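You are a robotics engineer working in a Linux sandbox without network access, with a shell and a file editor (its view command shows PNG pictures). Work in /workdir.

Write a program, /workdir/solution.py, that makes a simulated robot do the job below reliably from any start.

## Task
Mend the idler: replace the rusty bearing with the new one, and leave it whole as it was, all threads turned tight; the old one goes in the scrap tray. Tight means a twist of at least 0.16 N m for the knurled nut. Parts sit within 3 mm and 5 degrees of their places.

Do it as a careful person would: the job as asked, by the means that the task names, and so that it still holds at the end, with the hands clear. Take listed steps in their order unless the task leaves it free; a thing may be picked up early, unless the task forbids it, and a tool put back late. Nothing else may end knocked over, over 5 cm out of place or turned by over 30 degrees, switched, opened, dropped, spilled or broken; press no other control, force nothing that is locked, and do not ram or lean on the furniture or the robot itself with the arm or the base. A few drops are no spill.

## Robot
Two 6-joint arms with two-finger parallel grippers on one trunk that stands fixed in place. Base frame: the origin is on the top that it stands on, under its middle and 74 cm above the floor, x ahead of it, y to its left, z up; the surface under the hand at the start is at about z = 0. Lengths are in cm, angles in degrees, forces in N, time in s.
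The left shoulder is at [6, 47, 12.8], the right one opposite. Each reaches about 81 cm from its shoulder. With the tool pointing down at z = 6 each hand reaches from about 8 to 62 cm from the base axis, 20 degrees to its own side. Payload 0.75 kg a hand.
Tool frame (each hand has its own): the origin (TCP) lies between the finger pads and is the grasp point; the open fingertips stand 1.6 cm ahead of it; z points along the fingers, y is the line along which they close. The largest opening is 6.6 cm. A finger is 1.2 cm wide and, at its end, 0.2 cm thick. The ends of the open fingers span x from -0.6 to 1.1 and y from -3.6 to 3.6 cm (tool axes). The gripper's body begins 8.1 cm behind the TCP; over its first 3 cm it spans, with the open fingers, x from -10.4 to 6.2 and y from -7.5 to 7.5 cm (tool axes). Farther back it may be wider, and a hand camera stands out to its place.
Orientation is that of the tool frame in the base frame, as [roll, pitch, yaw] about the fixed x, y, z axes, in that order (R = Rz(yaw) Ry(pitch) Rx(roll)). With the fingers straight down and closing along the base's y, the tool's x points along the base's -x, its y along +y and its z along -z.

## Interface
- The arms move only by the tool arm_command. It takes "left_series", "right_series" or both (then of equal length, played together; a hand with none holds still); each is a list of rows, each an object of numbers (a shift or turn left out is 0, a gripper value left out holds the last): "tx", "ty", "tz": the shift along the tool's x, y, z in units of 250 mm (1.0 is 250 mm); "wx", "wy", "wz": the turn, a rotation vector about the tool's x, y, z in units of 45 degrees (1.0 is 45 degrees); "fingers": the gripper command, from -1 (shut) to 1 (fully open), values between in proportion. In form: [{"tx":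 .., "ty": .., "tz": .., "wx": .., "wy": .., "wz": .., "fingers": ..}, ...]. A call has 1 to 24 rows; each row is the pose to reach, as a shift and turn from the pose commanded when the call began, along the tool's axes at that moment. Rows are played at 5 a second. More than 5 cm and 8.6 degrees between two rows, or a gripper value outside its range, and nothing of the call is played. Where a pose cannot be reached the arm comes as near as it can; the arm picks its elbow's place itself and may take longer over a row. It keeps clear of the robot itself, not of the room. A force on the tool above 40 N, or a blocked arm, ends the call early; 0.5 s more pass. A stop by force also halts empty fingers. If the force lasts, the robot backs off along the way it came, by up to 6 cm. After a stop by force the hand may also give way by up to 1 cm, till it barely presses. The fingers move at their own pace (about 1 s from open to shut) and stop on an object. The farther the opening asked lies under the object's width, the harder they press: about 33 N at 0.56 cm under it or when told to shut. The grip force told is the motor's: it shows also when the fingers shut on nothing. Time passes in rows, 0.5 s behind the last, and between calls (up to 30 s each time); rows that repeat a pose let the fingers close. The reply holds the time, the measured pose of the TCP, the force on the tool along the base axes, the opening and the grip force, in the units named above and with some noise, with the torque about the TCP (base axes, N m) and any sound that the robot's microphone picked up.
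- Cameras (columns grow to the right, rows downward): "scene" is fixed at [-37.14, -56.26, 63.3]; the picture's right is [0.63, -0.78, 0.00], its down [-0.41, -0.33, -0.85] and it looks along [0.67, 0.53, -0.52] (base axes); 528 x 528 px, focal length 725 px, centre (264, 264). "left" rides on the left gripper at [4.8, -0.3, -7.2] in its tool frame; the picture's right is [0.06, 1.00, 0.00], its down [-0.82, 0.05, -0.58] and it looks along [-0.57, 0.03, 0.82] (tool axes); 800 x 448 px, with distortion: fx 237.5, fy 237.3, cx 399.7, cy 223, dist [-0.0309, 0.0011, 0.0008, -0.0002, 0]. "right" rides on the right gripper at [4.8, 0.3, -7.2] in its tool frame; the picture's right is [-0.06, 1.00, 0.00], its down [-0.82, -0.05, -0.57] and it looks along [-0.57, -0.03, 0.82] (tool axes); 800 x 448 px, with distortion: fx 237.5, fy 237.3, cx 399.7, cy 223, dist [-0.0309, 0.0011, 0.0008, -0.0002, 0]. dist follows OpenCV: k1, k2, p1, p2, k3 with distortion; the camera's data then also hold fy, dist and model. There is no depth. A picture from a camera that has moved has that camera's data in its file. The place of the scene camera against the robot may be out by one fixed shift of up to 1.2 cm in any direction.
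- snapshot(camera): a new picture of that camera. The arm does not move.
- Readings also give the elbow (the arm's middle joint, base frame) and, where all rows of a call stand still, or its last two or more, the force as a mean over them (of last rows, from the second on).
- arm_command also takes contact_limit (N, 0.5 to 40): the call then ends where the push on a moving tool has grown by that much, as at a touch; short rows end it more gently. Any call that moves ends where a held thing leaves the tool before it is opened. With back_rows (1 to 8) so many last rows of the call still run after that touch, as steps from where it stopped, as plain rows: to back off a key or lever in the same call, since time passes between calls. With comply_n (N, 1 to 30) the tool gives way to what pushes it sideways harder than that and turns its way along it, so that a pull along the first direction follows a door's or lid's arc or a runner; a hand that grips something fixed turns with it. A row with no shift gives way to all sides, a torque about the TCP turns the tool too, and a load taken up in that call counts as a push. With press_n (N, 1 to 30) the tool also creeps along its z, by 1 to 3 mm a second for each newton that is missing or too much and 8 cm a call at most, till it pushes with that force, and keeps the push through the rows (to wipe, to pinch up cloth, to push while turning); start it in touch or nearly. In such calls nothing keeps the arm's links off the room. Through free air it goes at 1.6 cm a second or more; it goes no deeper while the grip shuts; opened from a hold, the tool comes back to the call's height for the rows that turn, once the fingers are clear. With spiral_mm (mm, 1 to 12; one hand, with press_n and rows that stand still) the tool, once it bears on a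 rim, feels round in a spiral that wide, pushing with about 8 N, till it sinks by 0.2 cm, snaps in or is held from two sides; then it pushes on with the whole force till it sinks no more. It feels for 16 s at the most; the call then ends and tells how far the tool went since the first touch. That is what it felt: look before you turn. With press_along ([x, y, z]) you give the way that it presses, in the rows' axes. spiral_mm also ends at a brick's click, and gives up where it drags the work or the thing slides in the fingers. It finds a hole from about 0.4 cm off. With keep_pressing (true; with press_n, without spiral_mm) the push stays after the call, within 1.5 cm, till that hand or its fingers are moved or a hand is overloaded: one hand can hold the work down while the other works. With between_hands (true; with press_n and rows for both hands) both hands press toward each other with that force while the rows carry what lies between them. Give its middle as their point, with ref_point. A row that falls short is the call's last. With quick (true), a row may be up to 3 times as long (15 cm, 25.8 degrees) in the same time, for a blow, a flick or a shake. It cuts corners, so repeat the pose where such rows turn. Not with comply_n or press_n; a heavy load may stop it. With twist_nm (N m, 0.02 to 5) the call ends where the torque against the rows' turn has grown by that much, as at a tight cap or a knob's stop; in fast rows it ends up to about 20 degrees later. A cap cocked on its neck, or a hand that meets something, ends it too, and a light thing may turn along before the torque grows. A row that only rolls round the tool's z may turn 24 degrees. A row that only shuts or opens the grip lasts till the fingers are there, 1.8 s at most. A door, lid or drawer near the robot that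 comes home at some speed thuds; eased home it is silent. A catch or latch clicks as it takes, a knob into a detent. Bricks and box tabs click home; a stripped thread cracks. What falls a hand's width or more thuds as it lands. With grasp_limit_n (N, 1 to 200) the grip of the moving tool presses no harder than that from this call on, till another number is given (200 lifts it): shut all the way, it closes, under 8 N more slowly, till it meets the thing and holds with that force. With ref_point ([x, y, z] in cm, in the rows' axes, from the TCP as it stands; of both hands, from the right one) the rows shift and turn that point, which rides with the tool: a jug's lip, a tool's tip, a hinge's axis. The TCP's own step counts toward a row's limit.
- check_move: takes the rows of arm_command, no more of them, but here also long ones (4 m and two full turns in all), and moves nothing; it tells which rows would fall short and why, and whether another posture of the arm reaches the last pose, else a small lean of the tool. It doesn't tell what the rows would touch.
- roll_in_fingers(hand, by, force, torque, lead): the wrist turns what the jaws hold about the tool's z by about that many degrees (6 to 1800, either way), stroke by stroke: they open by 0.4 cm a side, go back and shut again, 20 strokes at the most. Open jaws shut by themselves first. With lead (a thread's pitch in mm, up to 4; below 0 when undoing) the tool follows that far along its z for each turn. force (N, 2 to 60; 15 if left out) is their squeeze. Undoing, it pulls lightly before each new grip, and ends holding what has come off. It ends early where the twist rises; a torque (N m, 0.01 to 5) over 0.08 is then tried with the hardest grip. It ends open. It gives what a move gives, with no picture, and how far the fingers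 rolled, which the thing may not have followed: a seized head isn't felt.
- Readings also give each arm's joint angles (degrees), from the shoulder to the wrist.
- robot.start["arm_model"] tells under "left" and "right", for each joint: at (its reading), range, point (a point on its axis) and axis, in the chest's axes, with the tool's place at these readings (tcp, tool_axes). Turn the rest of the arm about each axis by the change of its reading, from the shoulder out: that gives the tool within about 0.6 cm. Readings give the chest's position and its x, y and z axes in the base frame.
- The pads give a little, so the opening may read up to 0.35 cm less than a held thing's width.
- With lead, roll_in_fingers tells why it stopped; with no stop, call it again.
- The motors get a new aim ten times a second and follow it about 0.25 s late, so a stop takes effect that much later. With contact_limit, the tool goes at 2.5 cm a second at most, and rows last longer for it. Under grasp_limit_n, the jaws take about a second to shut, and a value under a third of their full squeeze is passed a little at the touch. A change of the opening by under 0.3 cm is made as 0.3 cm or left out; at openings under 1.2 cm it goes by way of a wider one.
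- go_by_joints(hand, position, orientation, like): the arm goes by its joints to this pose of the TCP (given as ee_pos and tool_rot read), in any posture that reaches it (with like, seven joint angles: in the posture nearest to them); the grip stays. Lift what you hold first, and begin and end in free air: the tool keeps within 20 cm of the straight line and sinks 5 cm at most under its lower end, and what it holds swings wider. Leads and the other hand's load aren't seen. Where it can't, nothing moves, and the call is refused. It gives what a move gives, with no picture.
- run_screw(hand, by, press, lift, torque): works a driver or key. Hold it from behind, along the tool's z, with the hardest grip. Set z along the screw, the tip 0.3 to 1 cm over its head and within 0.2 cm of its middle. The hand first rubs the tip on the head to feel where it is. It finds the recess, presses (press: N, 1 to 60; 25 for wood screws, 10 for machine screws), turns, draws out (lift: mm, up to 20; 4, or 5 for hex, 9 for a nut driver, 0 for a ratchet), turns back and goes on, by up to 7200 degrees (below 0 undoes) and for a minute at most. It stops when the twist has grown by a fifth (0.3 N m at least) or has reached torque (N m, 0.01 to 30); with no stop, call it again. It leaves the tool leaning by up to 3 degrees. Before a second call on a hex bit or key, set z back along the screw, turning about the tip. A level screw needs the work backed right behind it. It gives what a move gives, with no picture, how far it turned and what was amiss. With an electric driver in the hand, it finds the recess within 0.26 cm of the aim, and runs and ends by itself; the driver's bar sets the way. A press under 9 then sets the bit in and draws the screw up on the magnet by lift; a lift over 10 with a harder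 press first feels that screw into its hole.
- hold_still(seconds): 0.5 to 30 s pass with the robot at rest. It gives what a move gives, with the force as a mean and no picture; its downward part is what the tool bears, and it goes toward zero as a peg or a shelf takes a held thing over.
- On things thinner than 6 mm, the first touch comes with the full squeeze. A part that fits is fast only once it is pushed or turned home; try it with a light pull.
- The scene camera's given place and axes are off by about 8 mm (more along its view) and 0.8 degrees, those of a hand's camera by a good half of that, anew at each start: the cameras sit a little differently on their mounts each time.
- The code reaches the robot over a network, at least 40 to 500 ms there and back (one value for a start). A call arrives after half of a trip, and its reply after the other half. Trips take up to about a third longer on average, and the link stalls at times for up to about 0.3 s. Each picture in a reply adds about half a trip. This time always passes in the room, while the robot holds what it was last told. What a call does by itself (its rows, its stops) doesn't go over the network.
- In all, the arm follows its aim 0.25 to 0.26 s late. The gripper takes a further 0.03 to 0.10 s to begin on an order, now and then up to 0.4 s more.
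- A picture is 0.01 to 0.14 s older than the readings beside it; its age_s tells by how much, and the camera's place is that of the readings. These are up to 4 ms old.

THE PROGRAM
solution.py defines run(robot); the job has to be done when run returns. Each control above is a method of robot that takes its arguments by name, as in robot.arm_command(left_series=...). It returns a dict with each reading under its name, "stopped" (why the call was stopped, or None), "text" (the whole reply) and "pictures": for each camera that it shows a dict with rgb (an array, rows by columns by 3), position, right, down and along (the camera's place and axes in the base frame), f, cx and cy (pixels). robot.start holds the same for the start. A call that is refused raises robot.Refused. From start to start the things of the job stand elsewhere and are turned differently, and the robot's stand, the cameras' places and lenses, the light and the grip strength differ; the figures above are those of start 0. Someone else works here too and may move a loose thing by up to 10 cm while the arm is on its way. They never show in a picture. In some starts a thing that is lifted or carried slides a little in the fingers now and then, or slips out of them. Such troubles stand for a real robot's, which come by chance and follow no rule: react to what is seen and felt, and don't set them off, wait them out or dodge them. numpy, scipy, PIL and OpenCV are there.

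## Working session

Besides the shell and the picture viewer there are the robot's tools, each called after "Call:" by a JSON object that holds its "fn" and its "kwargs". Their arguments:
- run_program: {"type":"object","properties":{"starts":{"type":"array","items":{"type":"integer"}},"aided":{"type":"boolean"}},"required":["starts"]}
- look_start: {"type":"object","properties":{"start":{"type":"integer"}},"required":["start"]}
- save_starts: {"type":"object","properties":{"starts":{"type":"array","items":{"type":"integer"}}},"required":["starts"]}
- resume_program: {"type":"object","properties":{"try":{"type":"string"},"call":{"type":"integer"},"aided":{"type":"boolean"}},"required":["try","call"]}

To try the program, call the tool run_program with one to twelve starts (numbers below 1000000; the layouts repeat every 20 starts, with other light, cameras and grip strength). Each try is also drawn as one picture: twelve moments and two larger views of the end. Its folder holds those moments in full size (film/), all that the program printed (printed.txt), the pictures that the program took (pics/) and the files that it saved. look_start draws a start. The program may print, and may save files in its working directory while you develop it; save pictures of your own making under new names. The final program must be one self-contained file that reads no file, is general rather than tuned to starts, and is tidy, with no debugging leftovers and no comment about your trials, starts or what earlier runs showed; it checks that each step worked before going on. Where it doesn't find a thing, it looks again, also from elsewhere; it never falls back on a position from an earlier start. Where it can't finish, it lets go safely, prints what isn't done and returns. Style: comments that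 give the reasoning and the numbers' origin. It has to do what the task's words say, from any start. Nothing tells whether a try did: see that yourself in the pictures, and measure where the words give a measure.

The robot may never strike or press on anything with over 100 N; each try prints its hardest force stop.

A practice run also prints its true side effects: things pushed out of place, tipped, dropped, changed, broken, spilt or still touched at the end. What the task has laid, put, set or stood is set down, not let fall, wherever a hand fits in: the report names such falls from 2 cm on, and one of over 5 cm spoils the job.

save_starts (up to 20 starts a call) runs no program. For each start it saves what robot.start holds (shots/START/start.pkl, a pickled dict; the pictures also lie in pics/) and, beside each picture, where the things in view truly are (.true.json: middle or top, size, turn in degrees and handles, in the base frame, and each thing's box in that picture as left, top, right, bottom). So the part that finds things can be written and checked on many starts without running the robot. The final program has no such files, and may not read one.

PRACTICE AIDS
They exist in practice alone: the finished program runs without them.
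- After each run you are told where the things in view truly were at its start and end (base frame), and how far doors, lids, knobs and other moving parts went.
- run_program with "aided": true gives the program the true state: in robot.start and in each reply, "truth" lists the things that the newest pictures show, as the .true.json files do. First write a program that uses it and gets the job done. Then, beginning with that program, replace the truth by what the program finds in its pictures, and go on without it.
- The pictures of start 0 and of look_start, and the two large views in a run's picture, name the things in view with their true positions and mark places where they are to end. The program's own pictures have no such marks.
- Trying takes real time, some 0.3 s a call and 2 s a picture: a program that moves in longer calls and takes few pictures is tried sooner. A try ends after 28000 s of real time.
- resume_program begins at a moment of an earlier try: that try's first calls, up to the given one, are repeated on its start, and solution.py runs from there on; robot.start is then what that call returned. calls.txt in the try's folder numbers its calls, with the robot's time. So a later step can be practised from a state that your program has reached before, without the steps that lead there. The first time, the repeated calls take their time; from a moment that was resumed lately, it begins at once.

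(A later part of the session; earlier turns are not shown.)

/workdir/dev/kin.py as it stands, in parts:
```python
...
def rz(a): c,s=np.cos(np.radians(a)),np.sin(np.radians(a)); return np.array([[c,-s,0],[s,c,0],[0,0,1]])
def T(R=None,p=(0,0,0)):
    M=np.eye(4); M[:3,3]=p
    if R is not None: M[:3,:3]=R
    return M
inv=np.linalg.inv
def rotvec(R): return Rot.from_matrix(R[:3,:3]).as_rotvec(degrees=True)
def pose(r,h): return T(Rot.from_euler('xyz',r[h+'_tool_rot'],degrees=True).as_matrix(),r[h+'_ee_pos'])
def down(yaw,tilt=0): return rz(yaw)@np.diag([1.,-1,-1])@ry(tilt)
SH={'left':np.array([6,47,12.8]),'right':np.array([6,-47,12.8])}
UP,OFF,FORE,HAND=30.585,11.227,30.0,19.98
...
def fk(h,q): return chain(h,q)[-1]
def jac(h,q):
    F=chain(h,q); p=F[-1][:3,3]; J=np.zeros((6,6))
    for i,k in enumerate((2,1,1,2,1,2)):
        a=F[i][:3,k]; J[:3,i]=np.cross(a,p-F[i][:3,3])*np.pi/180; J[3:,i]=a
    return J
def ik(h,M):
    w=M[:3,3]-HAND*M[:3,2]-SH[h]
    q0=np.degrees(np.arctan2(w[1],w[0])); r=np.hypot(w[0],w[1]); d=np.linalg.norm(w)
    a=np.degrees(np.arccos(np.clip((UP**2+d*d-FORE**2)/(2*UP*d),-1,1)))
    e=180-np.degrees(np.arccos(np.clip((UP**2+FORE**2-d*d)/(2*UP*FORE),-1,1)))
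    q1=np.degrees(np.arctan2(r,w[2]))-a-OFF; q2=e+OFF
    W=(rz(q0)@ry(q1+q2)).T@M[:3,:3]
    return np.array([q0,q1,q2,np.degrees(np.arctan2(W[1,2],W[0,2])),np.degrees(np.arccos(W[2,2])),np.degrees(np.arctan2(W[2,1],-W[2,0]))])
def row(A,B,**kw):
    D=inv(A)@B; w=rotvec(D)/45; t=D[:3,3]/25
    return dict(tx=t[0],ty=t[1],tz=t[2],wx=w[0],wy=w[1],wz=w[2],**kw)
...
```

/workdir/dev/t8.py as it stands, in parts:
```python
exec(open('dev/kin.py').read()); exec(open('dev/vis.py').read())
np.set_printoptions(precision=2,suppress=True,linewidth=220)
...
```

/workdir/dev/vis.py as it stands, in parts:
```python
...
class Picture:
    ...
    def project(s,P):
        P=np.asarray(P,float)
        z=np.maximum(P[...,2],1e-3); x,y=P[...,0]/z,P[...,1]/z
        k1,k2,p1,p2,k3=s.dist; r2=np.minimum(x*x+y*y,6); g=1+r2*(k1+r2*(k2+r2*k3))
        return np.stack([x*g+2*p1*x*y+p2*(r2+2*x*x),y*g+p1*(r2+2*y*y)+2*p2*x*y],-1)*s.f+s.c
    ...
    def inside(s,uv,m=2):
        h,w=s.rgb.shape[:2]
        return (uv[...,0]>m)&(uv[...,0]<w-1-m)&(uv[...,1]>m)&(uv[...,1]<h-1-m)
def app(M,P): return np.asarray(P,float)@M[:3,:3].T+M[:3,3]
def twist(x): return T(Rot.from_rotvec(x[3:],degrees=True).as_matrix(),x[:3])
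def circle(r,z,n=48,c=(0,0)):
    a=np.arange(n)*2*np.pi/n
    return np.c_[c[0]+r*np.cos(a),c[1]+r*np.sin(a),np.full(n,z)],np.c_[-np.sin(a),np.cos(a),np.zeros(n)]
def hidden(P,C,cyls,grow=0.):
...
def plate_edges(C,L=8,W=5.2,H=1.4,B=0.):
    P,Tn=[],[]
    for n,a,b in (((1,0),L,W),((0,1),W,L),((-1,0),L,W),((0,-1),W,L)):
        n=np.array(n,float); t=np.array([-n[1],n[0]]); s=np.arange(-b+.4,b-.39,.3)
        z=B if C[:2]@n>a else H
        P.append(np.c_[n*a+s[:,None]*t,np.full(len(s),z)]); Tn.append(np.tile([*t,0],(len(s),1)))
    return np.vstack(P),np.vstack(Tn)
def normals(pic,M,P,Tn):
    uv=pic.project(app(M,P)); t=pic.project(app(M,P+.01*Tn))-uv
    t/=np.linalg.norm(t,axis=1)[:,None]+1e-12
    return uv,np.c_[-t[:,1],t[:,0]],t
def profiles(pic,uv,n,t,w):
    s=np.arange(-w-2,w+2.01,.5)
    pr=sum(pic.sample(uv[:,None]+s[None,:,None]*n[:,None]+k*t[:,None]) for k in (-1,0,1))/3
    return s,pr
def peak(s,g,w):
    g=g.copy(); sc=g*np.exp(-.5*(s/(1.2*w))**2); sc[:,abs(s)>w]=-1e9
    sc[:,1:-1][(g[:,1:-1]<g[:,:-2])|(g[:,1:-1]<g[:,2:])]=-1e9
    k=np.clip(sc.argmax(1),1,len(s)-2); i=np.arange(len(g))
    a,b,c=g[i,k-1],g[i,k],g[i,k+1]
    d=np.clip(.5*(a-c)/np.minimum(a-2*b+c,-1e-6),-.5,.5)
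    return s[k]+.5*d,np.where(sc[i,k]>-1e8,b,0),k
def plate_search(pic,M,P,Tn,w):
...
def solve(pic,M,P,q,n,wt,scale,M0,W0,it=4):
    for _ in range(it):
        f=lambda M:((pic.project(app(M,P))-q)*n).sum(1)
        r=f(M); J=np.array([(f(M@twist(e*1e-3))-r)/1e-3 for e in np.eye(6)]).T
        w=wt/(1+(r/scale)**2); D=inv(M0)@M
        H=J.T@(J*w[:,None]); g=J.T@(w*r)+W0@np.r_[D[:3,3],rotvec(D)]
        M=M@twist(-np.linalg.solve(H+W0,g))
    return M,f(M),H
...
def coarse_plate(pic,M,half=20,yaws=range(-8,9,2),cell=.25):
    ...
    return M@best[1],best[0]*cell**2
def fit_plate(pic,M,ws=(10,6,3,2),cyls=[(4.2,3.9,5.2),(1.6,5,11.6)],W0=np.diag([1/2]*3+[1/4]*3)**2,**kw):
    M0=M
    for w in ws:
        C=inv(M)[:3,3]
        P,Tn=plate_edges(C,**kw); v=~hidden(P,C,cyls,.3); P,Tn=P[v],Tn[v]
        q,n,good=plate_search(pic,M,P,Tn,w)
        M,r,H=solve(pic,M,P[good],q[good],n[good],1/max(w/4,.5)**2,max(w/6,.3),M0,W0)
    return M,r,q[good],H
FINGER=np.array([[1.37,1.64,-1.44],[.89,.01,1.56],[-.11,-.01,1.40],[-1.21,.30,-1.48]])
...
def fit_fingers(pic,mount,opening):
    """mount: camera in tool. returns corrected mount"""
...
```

View /workdir/tmp/a.png

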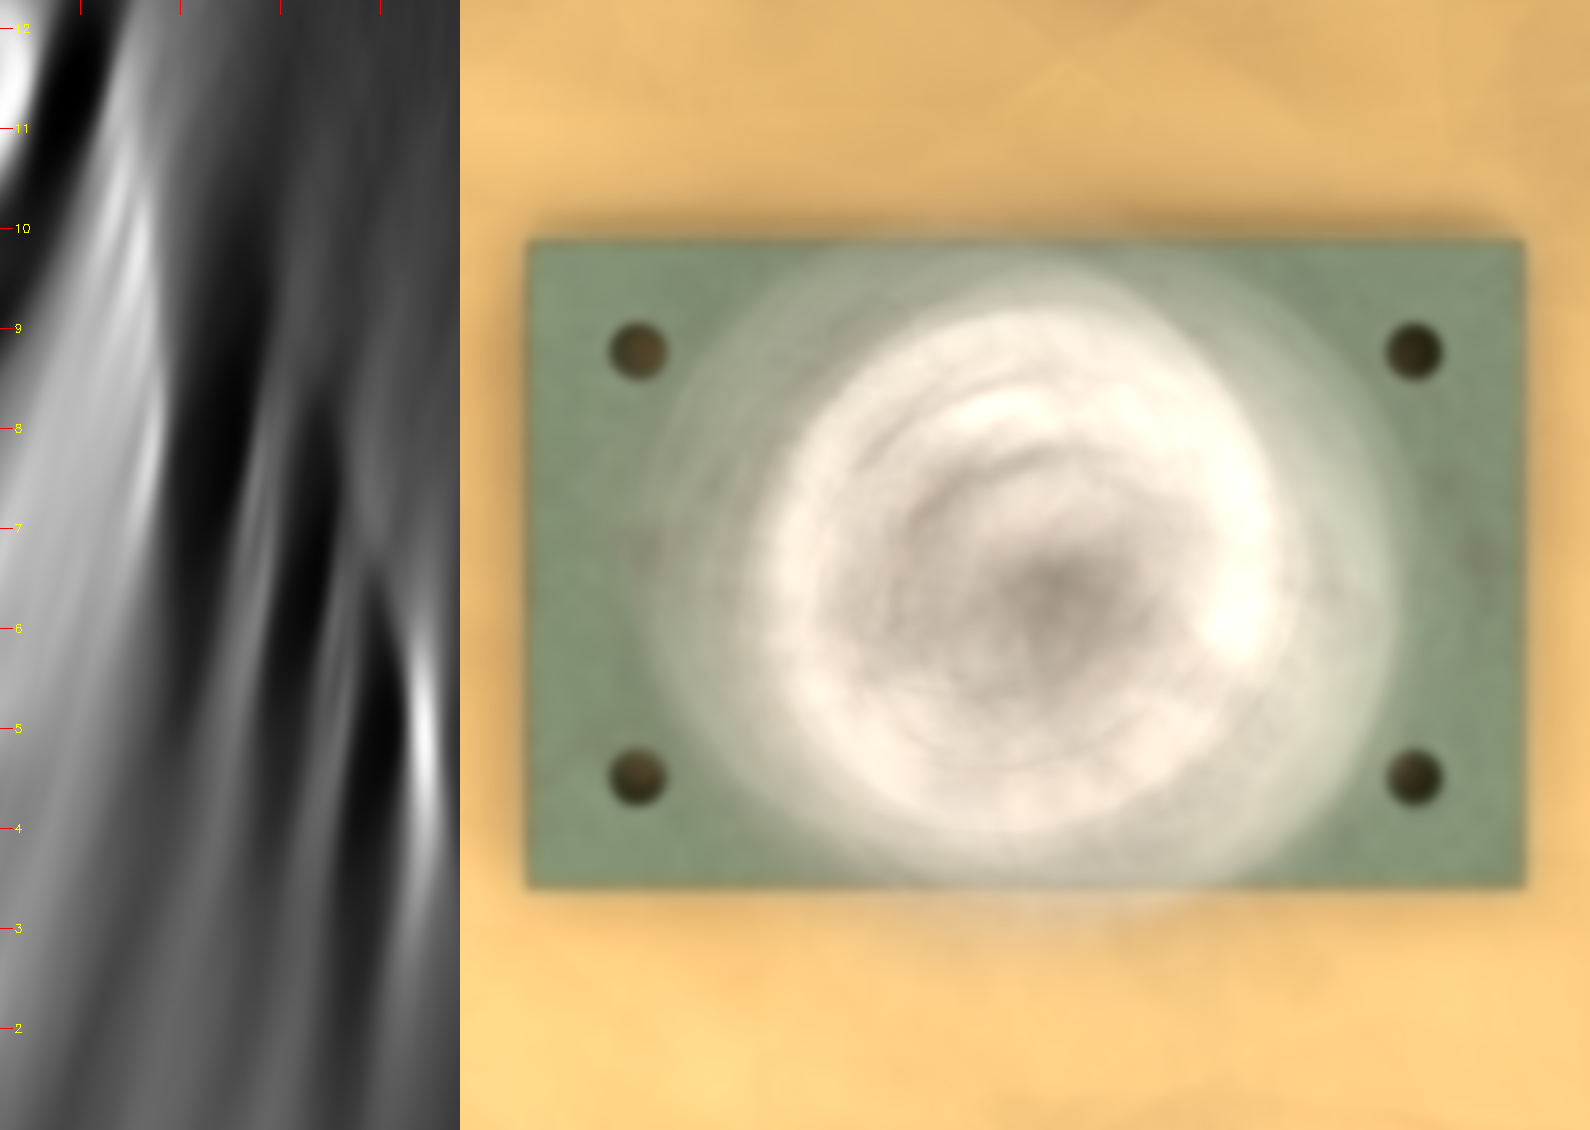

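```bash
cd /workdir; cat > dev/t9.py <<'EOF'
exec(open('dev/kin.py').read())
np.set_printoptions(precision=2,suppress=True,linewidth=220)
ALL=[]
for s in (1,3,6,10,11,12,15,18):
    D=pickle.load(open(f'runs/004_start{s}/log.pkl','rb'))
    for h in ('left','right'):
        L=[l for l in D['log'] if l['h']==h]; rows=[]
        for a,b in zip(L,L[1:]):
            A,M=a['cmd'],b['cmd']; Dl=inv(A)@M
            if np.linalg.norm(Dl[:3,3])<1: continue
            P=A@T(Rot.from_rotvec(rotvec(Dl)*.6,degrees=True).as_matrix(),Dl[:3,3]*.6)
            P2=A@T(Rot.from_rotvec(rotvec(Dl)*.95,degrees=True).as_matrix(),Dl[:3,3]*.95)
            qc=ik(h,M); d=qc-ik(h,P); d2=qc-ik(h,P2); q=ik(h,pose(b['r'],h))
            rows.append((q,np.where((abs(d)>1.2)&(d*d2>0),np.sign(d),0),qc-q))
        q,d,lag=map(np.array,zip(*rows)); ALL.append((q,d,lag))
        print(s,h[0],' '.join(f'[{lag[d[:,j]>0,j].mean():5.2f}~{lag[d[:,j]>0,j].std():.2f} {lag[d[:,j]<0,j].mean():5.2f}~{lag[d[:,j]<0,j].std():.2f}]' for j in range(6)))
q,d,lag=[np.vstack(x) for x in zip(*ALL)]
u=np.sin(np.radians(q[:,1]+OFF)); f=np.sin(np.radians(q[:,1]+q[:,2])); w=np.sin(np.radians(q[:,1]+q[:,2]+q[:,4]))
for j in (1,2,4):
  for sg in (1,-1):
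    k=d[:,j]==sg; X=np.c_[np.ones(len(u)),u,f,w][k]; c=np.linalg.lstsq(X,lag[k,j],rcond=None)[0]; print(j,sg,c,(X@c-lag[k,j]).std(),k.sum())
EOF
python3 dev/t9.py
```

```text
1 l [ 0.18~0.05 -0.17~0.05] [-0.15~0.08 -1.91~0.33] [ 0.10~0.17 -0.81~0.18] [ 0.12~0.06 -0.19~0.08] [ 0.20~0.16 -0.22~0.20] [ 0.23~0.14 -0.20~0.13]
1 r [ 0.17~0.04 -0.16~0.12] [-0.13~0.17 -2.20~0.06] [ 0.11~0.25 -0.83~0.21] [ 0.11~0.12 -0.09~0.12] [ 0.26~0.18 -0.41~0.22] [ 0.21~0.10 -0.20~0.08]
3 l [ 0.17~0.17 -0.10~0.16] [-0.03~0.15 -1.88~0.38] [ 0.28~0.32 -0.82~0.29] [ 0.13~0.14 -0.21~0.09] [ 0.17~0.24 -0.24~0.21] [ 0.31~0.28 -0.32~0.16]
3 r [ 0.15~0.05 -0.23~0.12] [-0.20~0.37 -2.21~0.22] [-0.10~0.39 -0.88~0.73] [ 0.26~0.17 -0.16~0.09] [ 0.29~0.42 -0.30~0.29] [ 0.13~0.19 -0.26~0.17]
6 l [ 0.20~0.13 -0.12~0.12] [-0.13~0.31 -2.23~0.31] [ 0.09~0.32 -0.81~0.42] [ 0.13~0.08 -0.29~0.11] [ 0.19~0.25 -0.29~0.27] [ 0.25~0.17 -0.09~0.18]
6 r [ 0.21~0.19 -0.19~0.15] [-0.27~0.29 -2.16~0.24] [ 0.06~0.36 -0.90~0.46] [ 0.20~0.10 -0.04~0.04] [ 0.27~0.27 -0.30~0.21] [ 0.29~0.22 -0.31~0.10]
10 l [ 0.18~0.11 -0.18~0.13] [-0.33~0.27 -2.04~0.33] [-0.01~0.28 -0.61~0.45] [ 0.14~0.15 -0.12~0.11] [ 0.10~0.28 -0.30~0.23] [ 0.23~0.15 -0.16~0.10]
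10 r [ 0.15~0.09 -0.08~0.18] [-0.05~0.27 -2.37~0.18] [ 0.05~0.20 -0.98~0.37] [ 0.24~0.15 -0.08~0.15] [ 0.28~0.23 -0.23~0.23] [ 0.18~0.23 -0.21~0.28]
11 l [ 0.15~0.09 -0.08~0.10] [-0.01~0.14 -2.01~0.30] [ 0.02~0.16 -0.80~0.12] [ 0.25~0.09 -0.12~0.12] [ 0.25~0.11 -0.26~0.14] [ 0.16~0.14 -0.08~0.18]
11 r [ 0.12~0.05 -0.14~0.08] [-0.24~0.28 -2.25~0.09] [ 0.04~0.14 -0.85~0.49] [ 0.18~0.12 -0.10~0.09] [ 0.18~0.26 -0.19~0.16] [ 0.29~0.13 -0.19~0.13]
12 l [ 0.25~0.15 -0.14~0.12] [-0.16~0.17 -1.76~0.29] [ 0.07~0.16 -0.65~0.25] [ 0.19~0.09 -0.12~0.07] [ 0.11~0.14 -0.29~0.15] [ 0.17~0.19 -0.13~0.09]
12 r [ 0.11~0.15 -0.23~0.25] [-0.11~0.20 -2.58~0.22] [ 0.43~0.43 -0.89~0.34] [ 0.24~0.05 -0.20~0.09] [ 0.17~0.22 -0.37~0.25] [ 0.13~0.25 -0.32~0.13]
15 l [ 0.16~0.11 -0.14~0.06] [-0.13~0.14 -1.87~0.28] [ 0.04~0.11 -0.89~0.16] [ 0.16~0.16 -0.16~0.08] [ 0.30~0.14 -0.18~0.13] [ 0.20~0.12 -0.27~0.11]
15 r [ 0.15~0.03 -0.10~0.11] [-0.06~0.21 -2.39~0.21] [ 0.13~0.07 -0.96~0.33] [ 0.11~0.11 -0.11~0.06] [ 0.23~0.22 -0.27~0.15] [ 0.28~0.10 -0.18~0.14]
18 l [ 0.17~0.07 -0.17~0.10] [-0.13~0.26 -2.46~0.13] [ 0.06~0.26 -0.87~0.49] [ 0.18~0.13 -0.16~0.03] [ 0.27~0.33 -0.24~0.17] [ 0.23~0.15 -0.20~0.13]
18 r [ 0.13~0.07 -0.26~0.18] [-0.06~0.28 -2.14~0.27] [ 0.04~0.34 -0.92~0.45] [ 0.26~0.13 -0.06~0.09] [ 0.23~0.24 -0.26~0.22] [ 0.22~0.20 -0.27~0.16]
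1 1 [ 1.09 -0.3  -1.13 -0.34] 0.2348383372647248 147
1 -1 [-0.55 -1.64 -1.01 -0.32] 0.1940216244282491 122
2 1 [-10.81  -0.11  10.99   0.02] 0.28148624389517185 125
2 -1 [-3.15 -0.1   2.4   0.37] 0.395525177520304 162
4 1 [ 2.4   0.05 -2.24 -0.2 ] 0.24447578596017414 166
4 -1 [ 3.49 -0.17 -3.71 -0.28] 0.2081850244721242 117
```

```bash
cd /workdir; python3 - <<'EOF'
s=open('dev/vis.py').read()
a=s.index("def fit_plate"); b=s.index("FINGER=")
s=s[:a]+'''HOLES=[(a*6.2,b*3.4) for a in (-1,1) for b in (-1,1)]
def hole_search(pic,M,P,Tn,w):
    uv,n,t=normals(pic,M,P,Tn)
    s,pr=profiles(pic,uv,n,t*.5,w)
    d,st,k=peak(s,gaussian_filter1d(pr[...,1],1.2,axis=1,order=1)*2,w)
    return uv+d[:,None]*n,n,(st>5)&pic.inside(uv,5)
def fit_plate(pic,M0,W0,ws,cyls,covered=lambda uv:np.zeros(len(uv),bool),start=None):
    M=M0 if start is None else start
    for w in ws:
        C=inv(M)[:3,3]
        P,Tn=plate_edges(C); v=~hidden(P,C,cyls,.25)&~covered(pic.project(app(M,P)))&pic.inside(pic.project(app(M,P)),4); P,Tn=P[v],Tn[v]
        if len(P)<15: return M,np.zeros((6,6)),0,0
        q,n,good=plate_search(pic,M,P,Tn,w); due=len(P); k=good.sum()
        P,q,n=P[good],q[good],n[good]; wt=np.ones(len(P))
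        if w<=3:
            for c in HOLES:
                Ph,Th=circle(.44,1.4,12,c)
                if hidden(Ph,C,cyls,.15).any() or covered(pic.project(app(M,Ph))).any(): continue
                qh,nh,g=hole_search(pic,M,Ph,Th,1.5)
                if g.all(): P,q,n,wt=np.r_[P,Ph],np.r_[q,qh],np.r_[n,nh],np.r_[wt,np.full(12,.6)]
        M,r,H=solve(pic,M,P,q,n,wt/max(w/4,.6)**2,max(w/6,.3),M0,W0)
    pic.pts=q
    hit=(abs(r[:k])<.6).sum()
    return M,H,hit,hit/due
'''+s[b:]
open('dev/vis.py','w').write(s)
EOF
cat > dev/arm.py <<'EOF'
TIPX,TIPZ=.38,1.5
def between(A,B,k):
    D=inv(A)@B; return A@twist(np.r_[D[:3,3],rotvec(D)]*k)
def shifted(M,d): return T(None,d)@M
def gap(A,B): D=inv(A)@B; return np.r_[D[:3,3],rotvec(D)]
class Arm:
    def __init__(s,robot,side,start):
        s.robot,s.side=robot,side
        s.r=start; s.q=ik(side,pose(start,side))
        s.way=np.array([0,1,1,0,0,0.]); s.cmd=fk(side,s.q+s.lag(s.q,s.way)); s.bias=np.zeros(6)
        s.mount=inv(pose(start,side))@Picture(start['pictures'][side]).told
        s.x=np.zeros(19); s.x[9]=.15
        s.P=np.diag(np.r_[1,.5,.5,2.2,2.2,2.2,.35,.35,.1,.15,s.DEV,0,0,0]**2)
        s.B=None; s.seen_at=None; s.cyls=[(4.4,3.9,5.2),(3.6,5,6.5),(2.75,6,7.8),(1.65,7,11.6)]
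    DEV=np.array([.1,.1,.1,.15,.15,.15])
    opening=property(lambda s:s.r[s.side+'_opening'])
    force=property(lambda s:np.array(s.r.get(s.side+'_mean force',s.r[s.side+'_force'])))
    @staticmethod
    def lag(q,way):
        up=np.array([-.16,-1.4-1.6*np.sin(np.radians(q[1]+OFF)),-.85,-.17,-.25,-.22]); dn=np.array([.16,-.12,.08,.17,.25,.22])
        return (up+dn)/2+way*(dn-up)/2
    def tool(s,q=None,x=None):
        q=s.q if q is None else q; x=s.x if x is None else x
        M=fk(s.side,q+x[:6])@T(None,[TIPX,0,TIPZ+x[9]])
        return T(twist(x[10:16])[:3,:3]@M[:3,:3],M[:3,3]+x[10:13])
    def lens(s,x=None):
        x=s.x if x is None else x
        return twist(np.r_[0,0,0,x[6:9]])@T(None,[-TIPX,0,-TIPZ])@s.mount
    def cam(s,x=None): return s.tool(None,x)@s.lens(x)
    def bracket(s,x=None):
        x=s.x if x is None else x
        return s.B@T(rz(x[18]),[x[16],x[17],0])
    def joints_for(s,M):
        x=s.x; M=T(twist(x[10:16])[:3,:3].T@M[:3,:3],M[:3,3]-x[10:13])
        return ik(s.side,M@T(None,[-TIPX,0,-TIPZ-x[9]]))-x[:6]
    def take(s,r):
        s.r=r; s.q=ik(s.side,pose(r,s.side))
    def resync(s):
        s.cmd=fk(s.side,s.q+s.lag(s.q,s.way)+s.bias)
    def play(s,qs,fingers=None,hold=1,dead=.02,**kw):
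        """qs: joint readings to pass through"""
        cmds=[]; last=s.q; way=s.way.copy(); qc=ik(s.side,s.cmd); moved=np.zeros(6)
        for q in qs:
            d=q-last; go=abs(d)>dead
            new=np.where(go,np.sign(d),way); moved=np.where(new==way,moved,0)+abs(d)*go; way=new
            qc=np.where(go,q+s.lag(q,way)+s.bias,qc); last=np.where(go,q,last)
            cmds.append(fk(s.side,qc))
        cmds+=[cmds[-1]]*hold
        f={} if fingers is None else dict(fingers=float(np.clip(fingers/3.3-1,-1,1)))
        while cmds:
            part,cmds=cmds[:24],cmds[24:]
            s.take(s.robot.arm_command(**{s.side+'_series':[row(s.cmd,M,**f) for M in part]},**kw)); s.cmd=part[-1]
            if s.r['stopped']:
                s.way=way; s.resync(); return s.r['stopped']
        s.way=way
        if 'press_n' in kw or 'comply_n' in kw: s.resync()
        s.moved=moved; s.miss=qs[-1]-s.q
    def move(s,goal,step=2.,turn=6.,learn=True,**kw):
        A=s.tool(); g=gap(A,goal)
        n=int(max(1,np.ceil(np.linalg.norm(g[:3])/step),np.ceil(np.linalg.norm(g[3:])/turn)))
        ks=np.arange(1,n+1)/n
        if n>2: ks=np.r_[ks[:-1],1-.45/n,1-.15/n,1]
        stop=s.play([s.joints_for(between(A,goal,k)) for k in ks],**kw)
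        if not stop and learn and 'press_n' not in kw: s.bias+=np.where(s.moved>.3,s.miss*np.where(abs(s.miss)>.5,.7,.25),0)
        return stop
    def settle(s,goal,tol=.06,ang=.5,tries=8,ztol=None):
        for i in range(tries):
            e=gap(s.tool(),goal)
            if np.hypot(*e[:2])<tol and abs(e[2])<(ztol or 2*tol) and np.linalg.norm(e[3:])<ang: break
            s.nudge(goal)
        s.tries=i
        return gap(s.tool(),goal)
    def nudge(s,goal,**kw):
        J=jac(s.side,s.q); W=np.array([1,1,.5,.1,.1,.05]); A=s.tool()
        e=np.r_[goal[:3,3]-A[:3,3],rotvec(goal@inv(A))]*W; J=J*W[:,None]; best=None
        for m in range(1,64):
            k=np.array([m>>j&1 for j in range(6)],bool); d=np.zeros(6)
            d[k]=np.linalg.lstsq(J[:,k],e,rcond=None)[0]
            sd=np.where(np.sign(d)==s.way,1,1.5)*np.array([.07,.1,.1,.07,.12,.1])*k
            c=((J@d-e)**2).sum()+((J*sd)**2).sum()
            if best is None or c<best[0]: best=(c,d)
        d=best[1]; qc=ik(s.side,s.cmd); way=np.where(d!=0,np.sign(d),s.way)
        qc=qc+d+s.lag(s.q,way)-s.lag(s.q,s.way); s.way=way; M=fk(s.side,qc)
        s.take(s.robot.arm_command(**{s.side+'_series':[row(s.cmd,between(s.cmd,M,.6)),row(s.cmd,M),row(s.cmd,M)]},**kw)); s.cmd=M
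    def jaws(s,width,rows=2,**kw):
        s.take(s.robot.arm_command(**{s.side+'_series':[dict(fingers=float(np.clip(width/3.3-1,-1,1)))]*rows},**kw))
    def snap(s):
        p=s.robot.snapshot(camera=s.side)['pictures'][s.side]; s.raw=p
        return Picture(p)
    def covered(s,pic):
        """mask test for the fingers"""
        mask=np.zeros(pic.rgb.shape[:2],np.uint8)
        for sg in (-1,1):
            V=np.vstack([[1.9,3.3,-4.3],FINGER,[-2.1,.5,-4.]]); V=(V+[0,s.opening/2,0])*[1,sg,1]
            uv=pic.project(app(inv(s.mount),V)); x=400+sg*900
            cv2.fillPoly(mask,[np.int32(np.r_[uv,[[uv[-1,0],600],[x,600],[x,uv[0,1]]]])],1)
        mask=cv2.dilate(mask,np.ones((7,7),np.uint8))
        return lambda uv:mask[np.clip(uv[:,1].astype(int),0,mask.shape[0]-1),np.clip(uv[:,0].astype(int),0,mask.shape[1]-1)]>0
    def set_bracket(s,B):
        s.B=B; s.x[16:]=0; s.P[16:]=0; s.P[:,16:]=0; s.P[16:,16:]=np.diag([2,2,6.])**2
    def locate(s,pic=None,coarse=False,extra=()):
        pic=pic or s.snap()
        if s.seen_at is not None:
            g=gap(s.seen_at,s.tool()); k=np.exp(-.03-np.linalg.norm(g*[1,1,1,.2,.2,.2])/25)
            F=np.r_[np.ones(10),np.full(6,k),np.ones(3)]
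            s.x*=F; s.P=s.P*np.outer(F,F); s.P[10:16,10:16]+=np.diag(s.DEV**2)*(1-k*k)
        s.seen_at=s.tool()
        f=lambda x:inv(s.cam(x))@s.bracket(x)
        M0=f(s.x); J=np.array([gap(M0,f(s.x+e*1e-3))/1e-3 for e in np.eye(19)]).T
        S=J@s.P@J.T; cov=s.covered(pic); start=None
        if coarse: start,_=coarse_plate(pic,M0,14)
        M,H,hit,share=fit_plate(pic,M0,inv(S),(10,6,3,2) if coarse else (6,3,2),list(s.cyls)+list(extra),cov,start)
        e=gap(M0,M); ok=hit>=25 and share>.6
        if ok:
            K=s.P@J.T@inv(S); x=s.x+K@e
            for _ in range(2): x=x+K@gap(f(x),M)
            before=inv(s.bracket())@s.tool()
            s.x=x; s.P=s.P-K@(S-inv(inv(S)+H))@K.T
            s.shift=gap(before,inv(s.bracket())@s.tool())
        print('  locate',s.side,ok,hit,round(share,2),'shift',s.shift if ok else None,'tip',(inv(s.bracket())@s.tool())[:3,3])
        return pic if ok else None
    def calibrate_fingers(s,pic):
        m,share,_=fit_fingers(pic,s.mount,s.opening)
        if share>.72: s.mount=m
        print('  fingers',s.side,round(share,2),m[:3,3])
        return share>.72
EOF
cat > dev/exp3.py <<'EOF'
def run(robot):
    np.set_printoptions(precision=2,suppress=True,linewidth=200)
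    TR={t['name']:t for t in robot.start['truth']}; b=TR['idler bracket']; c=np.array([*b['centre'][:2],0])
    arms={h:Arm(robot,h,robot.start) for h in SH}
    h=min(SH,key=lambda h:np.linalg.norm(c-SH[h])); a=arms[h]; o=arms['left' if h=='right' else 'right']
    for m in (o,a): m.move(T(down(180),[30,SH[m.side][1],28]),3)
    az=np.degrees(np.arctan2(*(c-SH[h])[1::-1]))+180
    a.set_bracket(T(rz(b['yaw']),c))
    for i,(d,dy,tl) in enumerate((((5,0,26),0,0),((3,4,19),25,0),((3,-4,19),-25,0),((8,0,18),0,-10),((1,0,16),0,0))):
        c=a.bracket()[:3,3]
        a.move(T(down(az+dy,tl),c+rz(az)@d),3); pic=a.snap()
        if i<2: a.calibrate_fingers(pic)
        a.locate(pic,coarse=i<1)
    print(a.x)
    rng=np.random.default_rng(0)
    for i in range(12):
        c=a.bracket()[:3,3]
        G=T(down(az),c+[rng.normal()*.3,rng.normal()*.3,13+rng.random()*3])
        a.move(G,1.); e0=gap(a.tool(),G); e=a.settle(G,.04); print('first',e0,'settled',e,a.tries,'bias',a.bias)
        a.locate()
    print(a.x,a.r['t'])
EOF
cat dev/kin.py dev/vis.py dev/arm.py dev/exp3.py > solution.py
```

```text
(no output)
```

Call:
{"fn": "run_program", "kwargs": {"starts": [0,5], "aided": true}}

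```text
start 0: the program ran to its end; ended at 144 s after 106 calls; force stops 0; side effects: none; picture: runs/005_start0/film.png
truly, at the start (base frame, cm): idler bracket middle [22.5, -7.5, 5.5], turned -139.0 degrees; new bearing middle [33.2, 19.4, 1.1], turned -25.0 degrees; step pulley middle [22.5, -7.5, 6.4], turned -139.0 degrees; flanged bush middle [22.5, -7.5, 8.4], turned -139.0 degrees; end washer middle [22.5, -7.5, 9.9], turned -139.0 degrees; knurled nut middle [22.5, -7.5, 10.9], turned -139.0 degrees; scrap top [28.3, -32.2, 0.4], turned -126.0 degrees; scrap tray middle [28.3, -32.2, 1.3], turned -126.0 degrees; spares board middle [28.1, 24.3, 0.8], turned -98.0 degrees; pulley leaflet middle [48.4, -5.3, 13.3], turned -92.0 degrees
truly, at the end (base frame, cm): idler bracket middle [22.5, -7.5, 5.5], turned -139.0 degrees; new bearing middle [33.2, 19.4, 1.1], turned -25.0 degrees; step pulley middle [22.5, -7.5, 6.4], turned -139.0 degrees; flanged bush middle [22.5, -7.5, 8.4], turned -139.0 degrees; end washer middle [22.5, -7.5, 9.9], turned -139.0 degrees; knurled nut middle [22.5, -7.5, 10.9], turned -139.0 degrees; scrap top [28.3, -32.2, 0.4], turned -126.0 degrees; pulley leaflet middle [48.4, -5.3, 13.3], turned -92.0 degrees; scrap tray middle [28.3, -32.2, 1.3], turned -126.0 degrees; spares board middle [28.1, 24.3, 0.8], turned -98.0 degrees
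hift [ 0.    0.   -0.01  0.03 -0.02 -0.02] tip [ 0.12  0.   15.89]
first [-0.04  0.04  0.22 -0.17  0.21  0.42] settled [-0.04  0.11 -0.08 -0.05  0.33 -0.57] 7 bias [-0.14  0.2   0.26  0.46  0.06 -0.38]
  locate right True 128 1.0 shift [-0.02  0.01 -0.03  0.02 -0.01  0.03] tip [-0.51  0.13 14.59]
first [-0.03 -0.08 -0.06 -0.05  0.15 -0.14] settled [-0.02 -0.03 -0.08 -0.15  0.14  0.06] 2 bias [-0.17  0.24  0.19  0.46  0.14 -0.38]
  locate right True 108 0.98 shift [-0.02  0.12  0.03 -0.07  0.01  0.02] tip [ 0.48 -0.24 12.9 ]
first [ 0.03  0.1  -0.05  0.2  -0.37  0.09] settled [-0.06  0.04 -0.14 -0.19 -0.86 -0.01] 7 bias [-0.17  0.15  0.28  0.46  0.04 -0.29]
  locate right True 141 1.0 shift [-0.01 -0.09 -0.03  0.1  -0.01  0.01] tip [ 0.56 -0.26 15.08]
first [ 0.12  0.13 -0.09 -0.2   0.02  0.1 ] settled [ 0.05  0.1  -0.21  0.2   0.62  0.02] 7 bias [-0.15  0.15  0.33  0.46  0.06 -0.25]
  locate right True 135 1.0 shift [ 0.02 -0.01  0.01  0.01 -0.02  0.01] tip [ 0.2   0.07 14.4 ]
first [ 0.03 -0.01 -0.03 -0.29 -0.05 -0.08] settled [ 0.03 -0.01 -0.03 -0.29 -0.05 -0.08] 0 bias [-0.15  0.12  0.33  0.46  0.05 -0.25]
  locate right True 120 1.0 shift [-0.02 -0.01 -0.01  0.03 -0.01 -0.02] tip [-0.35 -0.18 13.07]
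first [ 0.07  0.12  0.04 -0.04 -0.07 -0.07] settled [-0.02 -0.03  0.01  0.35 -0.38  0.01] 7 bias [-0.12  0.08  0.42  0.47 -0.01 -0.24]
  locate right True 139 1.0 shift [ 0.02  0.03  0.03 -0.01  0.01 -0.01] tip [-0.12  0.39 14.92]
first [-0.09  0.19  0.   -0.03 -0.19  0.01] settled [ 0.35 -0.05  0.2  -0.62  0.33 -0.08] 7 bias [-0.06  0.08  0.41  0.48 -0.06 -0.18]
  locate right True 132 1.0 shift [ 0.03  0.02 -0.01  0.    0.   -0.02] tip [-0.48 -0.05 16.19]
first [ 0.02  0.03 -0.02 -0.11 -0.17 -0.05] settled [ 0.02  0.03 -0.02 -0.11 -0.17 -0.05] 0 bias [-0.06  0.03  0.46  0.51 -0.11 -0.18]
  locate right True 138 1.0 shift [ 0.   -0.03 -0.01  0.02 -0.02  0.  ] tip [ 0.25 -0.03 14.94]
first [-0.03 -0.03  0.2  -0.02  0.24  0.16] settled [-0.02 -0.    0.01 -0.21  0.15  0.07] 4 bias [-0.06  0.11  0.45  0.51 -0.11 -0.18]
  locate right True 123 1.0 shift [-0.03 -0.03  0.01 -0.01 -0.    0.04] tip [ 0.25 -0.13 13.4 ]
first [ 0.06 -0.16  0.14  0.08  0.03  0.02] settled [-0.02 -0.02  0.02  0.18 -0.47 -0.2 ] 7 bias [-0.1   0.1   0.53  0.51 -0.17 -0.21]
  locate right True 130 1.0 shift [ 0.02  0.04 -0.01  0.    0.   -0.02] tip [-0.11  0.02 13.96]
[ 0.13  0.14  0.24 -1.64 -1.59  0.2   0.16 -0.21  0.    0.24 -0.01  0.01  0.    0.02 -0.07  0.02 -0.44  0.61 -0.55] 143.4

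start 5: the program crashed; ended at 122 s after 103 calls; force stops 0; side effects: none; picture: runs/005_start5/film.png
truly, at the start (base frame, cm): idler bracket middle [41.0, 4.7, 5.5], turned -57.0 degrees; new bearing middle [38.3, 35.3, 1.5], turned -165.0 degrees; step pulley middle [41.0, 4.7, 6.4], turned -57.0 degrees; flanged bush middle [41.0, 4.7, 8.4], turned -57.0 degrees; end washer middle [41.0, 4.7, 9.9], turned -57.0 degrees; knurled nut middle [41.0, 4.7, 10.9], turned -57.0 degrees; scrap top [42.2, -27.1, 0.4], turned -122.0 degrees; scrap tray middle [42.2, -27.1, 1.3], turned -122.0 degrees; pulley leaflet middle [62.3, 1.2, 13.3], turned -87.0 degrees; spares board middle [38.6, 37.6, 0.8], turned -123.0 degrees
truly, at the end (base frame, cm): idler bracket middle [41.0, 4.7, 5.5], turned -57.0 degrees; new bearing middle [38.3, 35.3, 1.5], turned -165.0 degrees; step pulley middle [41.0, 4.7, 6.4], turned -57.0 degrees; flanged bush middle [41.0, 4.7, 8.4], turned -57.0 degrees; end washer middle [41.0, 4.7, 9.9], turned -57.0 degrees; knurled nut middle [41.0, 4.7, 10.9], turned -57.0 degrees; scrap top [42.2, -27.1, 0.4], turned -122.0 degrees; pulley leaflet middle [62.3, 1.2, 13.3], turned -87.0 degrees; spares board middle [38.6, 37.6, 0.8], turned -123.0 degrees; scrap tray middle [42.2, -27.1, 1.3], turned -122.0 degrees
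1.0 shift [-0.01  0.17  0.01 -0.05  0.01  0.09] tip [-0.33  0.63 14.59]
first [ 0.92 -0.23  0.19  1.04  2.49 -0.42] settled [-0.04 -0.04  0.03  0.37  0.31 -0.01] 7 bias [-0.08  3.84 -5.72  0.09  2.24 -0.14]
  locate left True 63 0.68 shift [ 0.12 -0.35  0.06  0.15 -0.   -0.09] tip [-0.16 -0.75 12.96]
first [ 0.06 -0.26 -0.37  0.82  0.59 -0.13] settled [-0.08 -0.02 -0.06 -0.1   0.24 -0.1 ] 7 bias [ -0.08   6.41 -11.29   0.09   5.65  -0.22]
  locate left True 120 0.99 shift [-0.07  0.26 -0.08 -0.13 -0.07  0.04] tip [-0.36 -0.33 15.2 ]
first [-0.45 -0.3  -1.65  0.63 -1.22  0.01] settled [-0.19  0.01  0.67 -0.22  0.93 -0.1 ] 7 bias [ -0.08  11.06 -22.73   0.09  11.58  -0.22]
  locate left True 114 1.0 shift [ 0.01  0.04  0.   -0.01 -0.    0.03] tip [-0.2  -0.27 15.29]
first [ 0.3  -0.45  3.08  1.04  2.97  0.12] settled [-0.18 -0.01 -0.27 -0.5  -0.24 -0.2 ] 7 bias [ -0.08  11.69 -19.66   0.09   9.96  -0.22]
  locate left True 98 1.0 shift [ 0.23 -0.29  0.07  0.13  0.12 -0.08] tip [-0.57 -0.06 12.74]
first [-2.06 -0.39 -1.44  0.86 -0.8   0.45] settled [-1.56 -0.14 -2.2   0.42 -1.66  0.13] 7 bias [ -0.08  19.95 -37.18  -0.52  18.66  -0.17]
  locate left True 112 0.99 shift [ 0.03 -0.03  0.03  0.06  0.03 -0.06] tip [-1.27  0.13 12.76]
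first [-4.5  -0.28 -1.97  0.12  0.21  0.73] settled [-1.41  0.26  1.12 -0.87  1.31 -0.52] 7 bias [ -0.08  34.55 -66.68  -0.55  33.71  -0.17]
  locate left True 134 0.99 shift [-0.14  0.17 -0.04 -0.09 -0.13  0.04] tip [-1.14  0.03 17.12]
Traceback (most recent call last):
  File "solution.py", line 342, in run
    a.move(G,1.); e0=gap(a.tool(),G); e=a.settle(G,.04); print('first',e0,'settled',e,a.tries,'bias',a.bias)
    ~~~~~~^^^^^^
  File "solution.py", line 260, in move
    stop=s.play([s.joints_for(between(A,goal,k)) for k in ks],**kw)
  File "solution.py", line 249, in play
    s.take(s.robot.arm_command(**{s.side+'_series':[row(s.cmd,M,**f) for M in part]},**kw)); s.cmd=part[-1]
           ~~~~~~~~~~~~~~~~~~~^^^^^^^^^^^^^^^^^^^^^^^^^^^^^^^^^^^^^^^^^^^^^^^^^^^^^^^^^^^^
Refused: row 1 steps farther than a row can; nothing moved
```

```bash
cd /workdir; head -22 runs/005_start0/printed.txt;  head -22 runs/005_start5/printed.txt
```

```text
  fingers right 0.99 [ 5.24  0.56 -7.98]
  locate right True 147 0.95 shift [-0.39  0.22  0.41  1.76 -1.44 -0.13] tip [ 4.06  1.87 25.84]
  fingers right 1.0 [ 5.24  0.56 -7.98]
  locate right True 131 0.94 shift [-0.12 -0.13 -0.14 -0.36  0.14 -0.08] tip [ 0.69  4.79 19.26]
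  locate right True 122 0.89 shift [ 0.07 -0.04  0.02  0.02 -0.14 -0.09] tip [ 4.46 -2.37 19.14]
  locate right True 122 1.0 shift [ 0.01  0.06  0.01 -0.01  0.02  0.12] tip [ 7.11  3.47 17.86]
  locate right True 147 0.98 shift [-0.03  0.03 -0.    0.05 -0.05 -0.07] tip [ 0.81  0.36 16.26]
[ 0.17  0.17  0.3  -1.58 -1.66  0.32  0.08 -0.21  0.    0.2  -0.    0.02  0.    0.03 -0.03  0.04 -0.41  0.53 -0.64]
first [ 0.05  0.06  0.2   0.01  0.31 -0.11] settled [ 0.03 -0.03 -0.01  0.41  0.6   0.  ] 7 bias [-0.14  0.16  0.29  0.45  0.05 -0.47]
  locate right True 120 1.0 shift [-0.01  0.    0.    0.02 -0.01 -0.  ] tip [-0.02  0.01 13.11]
first [ 0.    0.08 -0.13 -0.03 -0.09  0.08] settled [ 0.04 -0.14  0.14  0.27 -0.38 -0.26] 7 bias [-0.14  0.13  0.26  0.46  0.08 -0.47]
  locate right True 143 1.0 shift [ 0.    0.   -0.01  0.03 -0.02 -0.02] tip [ 0.12  0.   15.89]
first [-0.04  0.04  0.22 -0.17  0.21  0.42] settled [-0.04  0.11 -0.08 -0.05  0.33 -0.57] 7 bias [-0.14  0.2   0.26  0.46  0.06 -0.38]
  locate right True 128 1.0 shift [-0.02  0.01 -0.03  0.02 -0.01  0.03] tip [-0.51  0.13 14.59]
first [-0.03 -0.08 -0.06 -0.05  0.15 -0.14] settled [-0.02 -0.03 -0.08 -0.15  0.14  0.06] 2 bias [-0.17  0.24  0.19  0.46  0.14 -0.38]
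  locate right True 108 0.98 shift [-0.02  0.12  0.03 -0.07  0.01  0.02] tip [ 0.48 -0.24 12.9 ]
first [ 0.03  0.1  -0.05  0.2  -0.37  0.09] settled [-0.06  0.04 -0.14 -0.19 -0.86 -0.01] 7 bias [-0.17  0.15  0.28  0.46  0.04 -0.29]
  locate right True 141 1.0 shift [-0.01 -0.09 -0.03  0.1  -0.01  0.01] tip [ 0.56 -0.26 15.08]
first [ 0.12  0.13 -0.09 -0.2   0.02  0.1 ] settled [ 0.05  0.1  -0.21  0.2   0.62  0.02] 7 bias [-0.15  0.15  0.33  0.46  0.06 -0.25]
  locate right True 135 1.0 shift [ 0.02 -0.01  0.01  0.01 -0.02  0.01] tip [ 0.2   0.07 14.4 ]
first [ 0.03 -0.01 -0.03 -0.29 -0.05 -0.08] settled [ 0.03 -0.01 -0.03 -0.29 -0.05 -0.08] 0 bias [-0.15  0.12  0.33  0.46  0.05 -0.25]
  locate right True 120 1.0 shift [-0.02 -0.01 -0.01  0.03 -0.01 -0.02] tip [-0.35 -0.18 13.07]
  fingers left 0.96 [ 4.63 -0.02 -6.98]
  locate left True 152 0.98 shift [-0.61 -0.52 -0.15  1.21 -4.47  3.13] tip [-4.61 -2.14 26.3 ]
  fingers left 0.99 [ 4.63 -0.02 -6.98]
  locate left True 136 0.99 shift [-0.16 -0.18 -0.09 -0.31  0.53 -0.09] tip [-1.17 -4.72 19.25]
  locate left True 123 0.88 shift [ 0.29 -0.5   0.14  0.05  0.47 -0.08] tip [-3.62  3.3  19.69]
  locate left True 128 0.99 shift [ 0.17 -0.06 -0.08  0.3  -0.22 -0.3 ] tip [-8.06 -1.1  17.59]
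  locate left True 124 0.99 shift [-0.35  0.24 -0.1   0.1  -0.2   0.1 ] tip [-0.38 -0.16 15.92]
[-0.14 -0.52  1.02 -1.43 -4.32  3.39 -0.3  -0.47  0.01  0.    0.08 -0.09  0.06 -0.08 -0.07 -0.02  0.64  0.15 -1.19]
first [-0.16 -0.16  0.12  0.1   0.33  0.04] settled [-0.02  0.16 -0.16 -0.23 -0.44 -0.3 ] 7 bias [-0.15 -0.17  2.11  0.04 -0.68 -0.02]
  locate left True 98 1.0 shift [ 0.23 -0.12  0.06 -0.    0.09 -0.03] tip [-0.17 -0.3  12.89]
first [-0.81 -0.07  0.29 -0.03  0.33  0.13] settled [-0.71  0.22  1.69 -0.52  2.07 -0.23] 7 bias [-0.15  2.02 -1.47  0.04  0.94 -0.02]
  locate left True 121 1.0 shift [-0.16 -0.05 -0.08  0.03 -0.15 -0.03] tip [-0.42 -0.37 17.48]
first [ 0.12  0.17 -0.77 -0.18 -0.2  -0.2 ] settled [-0.26 -0.   -0.02 -0.21 -0.21  0.3 ] 7 bias [-0.12  3.89 -6.3   0.09  0.94 -0.03]
  locate left True 116 1.0 shift [-0.01  0.17  0.01 -0.05  0.01  0.09] tip [-0.33  0.63 14.59]
first [ 0.92 -0.23  0.19  1.04  2.49 -0.42] settled [-0.04 -0.04  0.03  0.37  0.31 -0.01] 7 bias [-0.08  3.84 -5.72  0.09  2.24 -0.14]
  locate left True 63 0.68 shift [ 0.12 -0.35  0.06  0.15 -0.   -0.09] tip [-0.16 -0.75 12.96]
first [ 0.06 -0.26 -0.37  0.82  0.59 -0.13] settled [-0.08 -0.02 -0.06 -0.1   0.24 -0.1 ] 7 bias [ -0.08   6.41 -11.29   0.09   5.65  -0.22]
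  locate left True 120 0.99 shift [-0.07  0.26 -0.08 -0.13 -0.07  0.04] tip [-0.36 -0.33 15.2 ]
first [-0.45 -0.3  -1.65  0.63 -1.22  0.01] settled [-0.19  0.01  0.67 -0.22  0.93 -0.1 ] 7 bias [ -0.08  11.06 -22.73   0.09  11.58  -0.22]
  locate left True 114 1.0 shift [ 0.01  0.04  0.   -0.01 -0.    0.03] tip [-0.2  -0.27 15.29]
first [ 0.3  -0.45  3.08  1.04  2.97  0.12] settled [-0.18 -0.01 -0.27 -0.5  -0.24 -0.2 ] 7 bias [ -0.08  11.69 -19.66   0.09   9.96  -0.22]
  locate left True 98 1.0 shift [ 0.23 -0.29  0.07  0.13  0.12 -0.08] tip [-0.57 -0.06 12.74]
```

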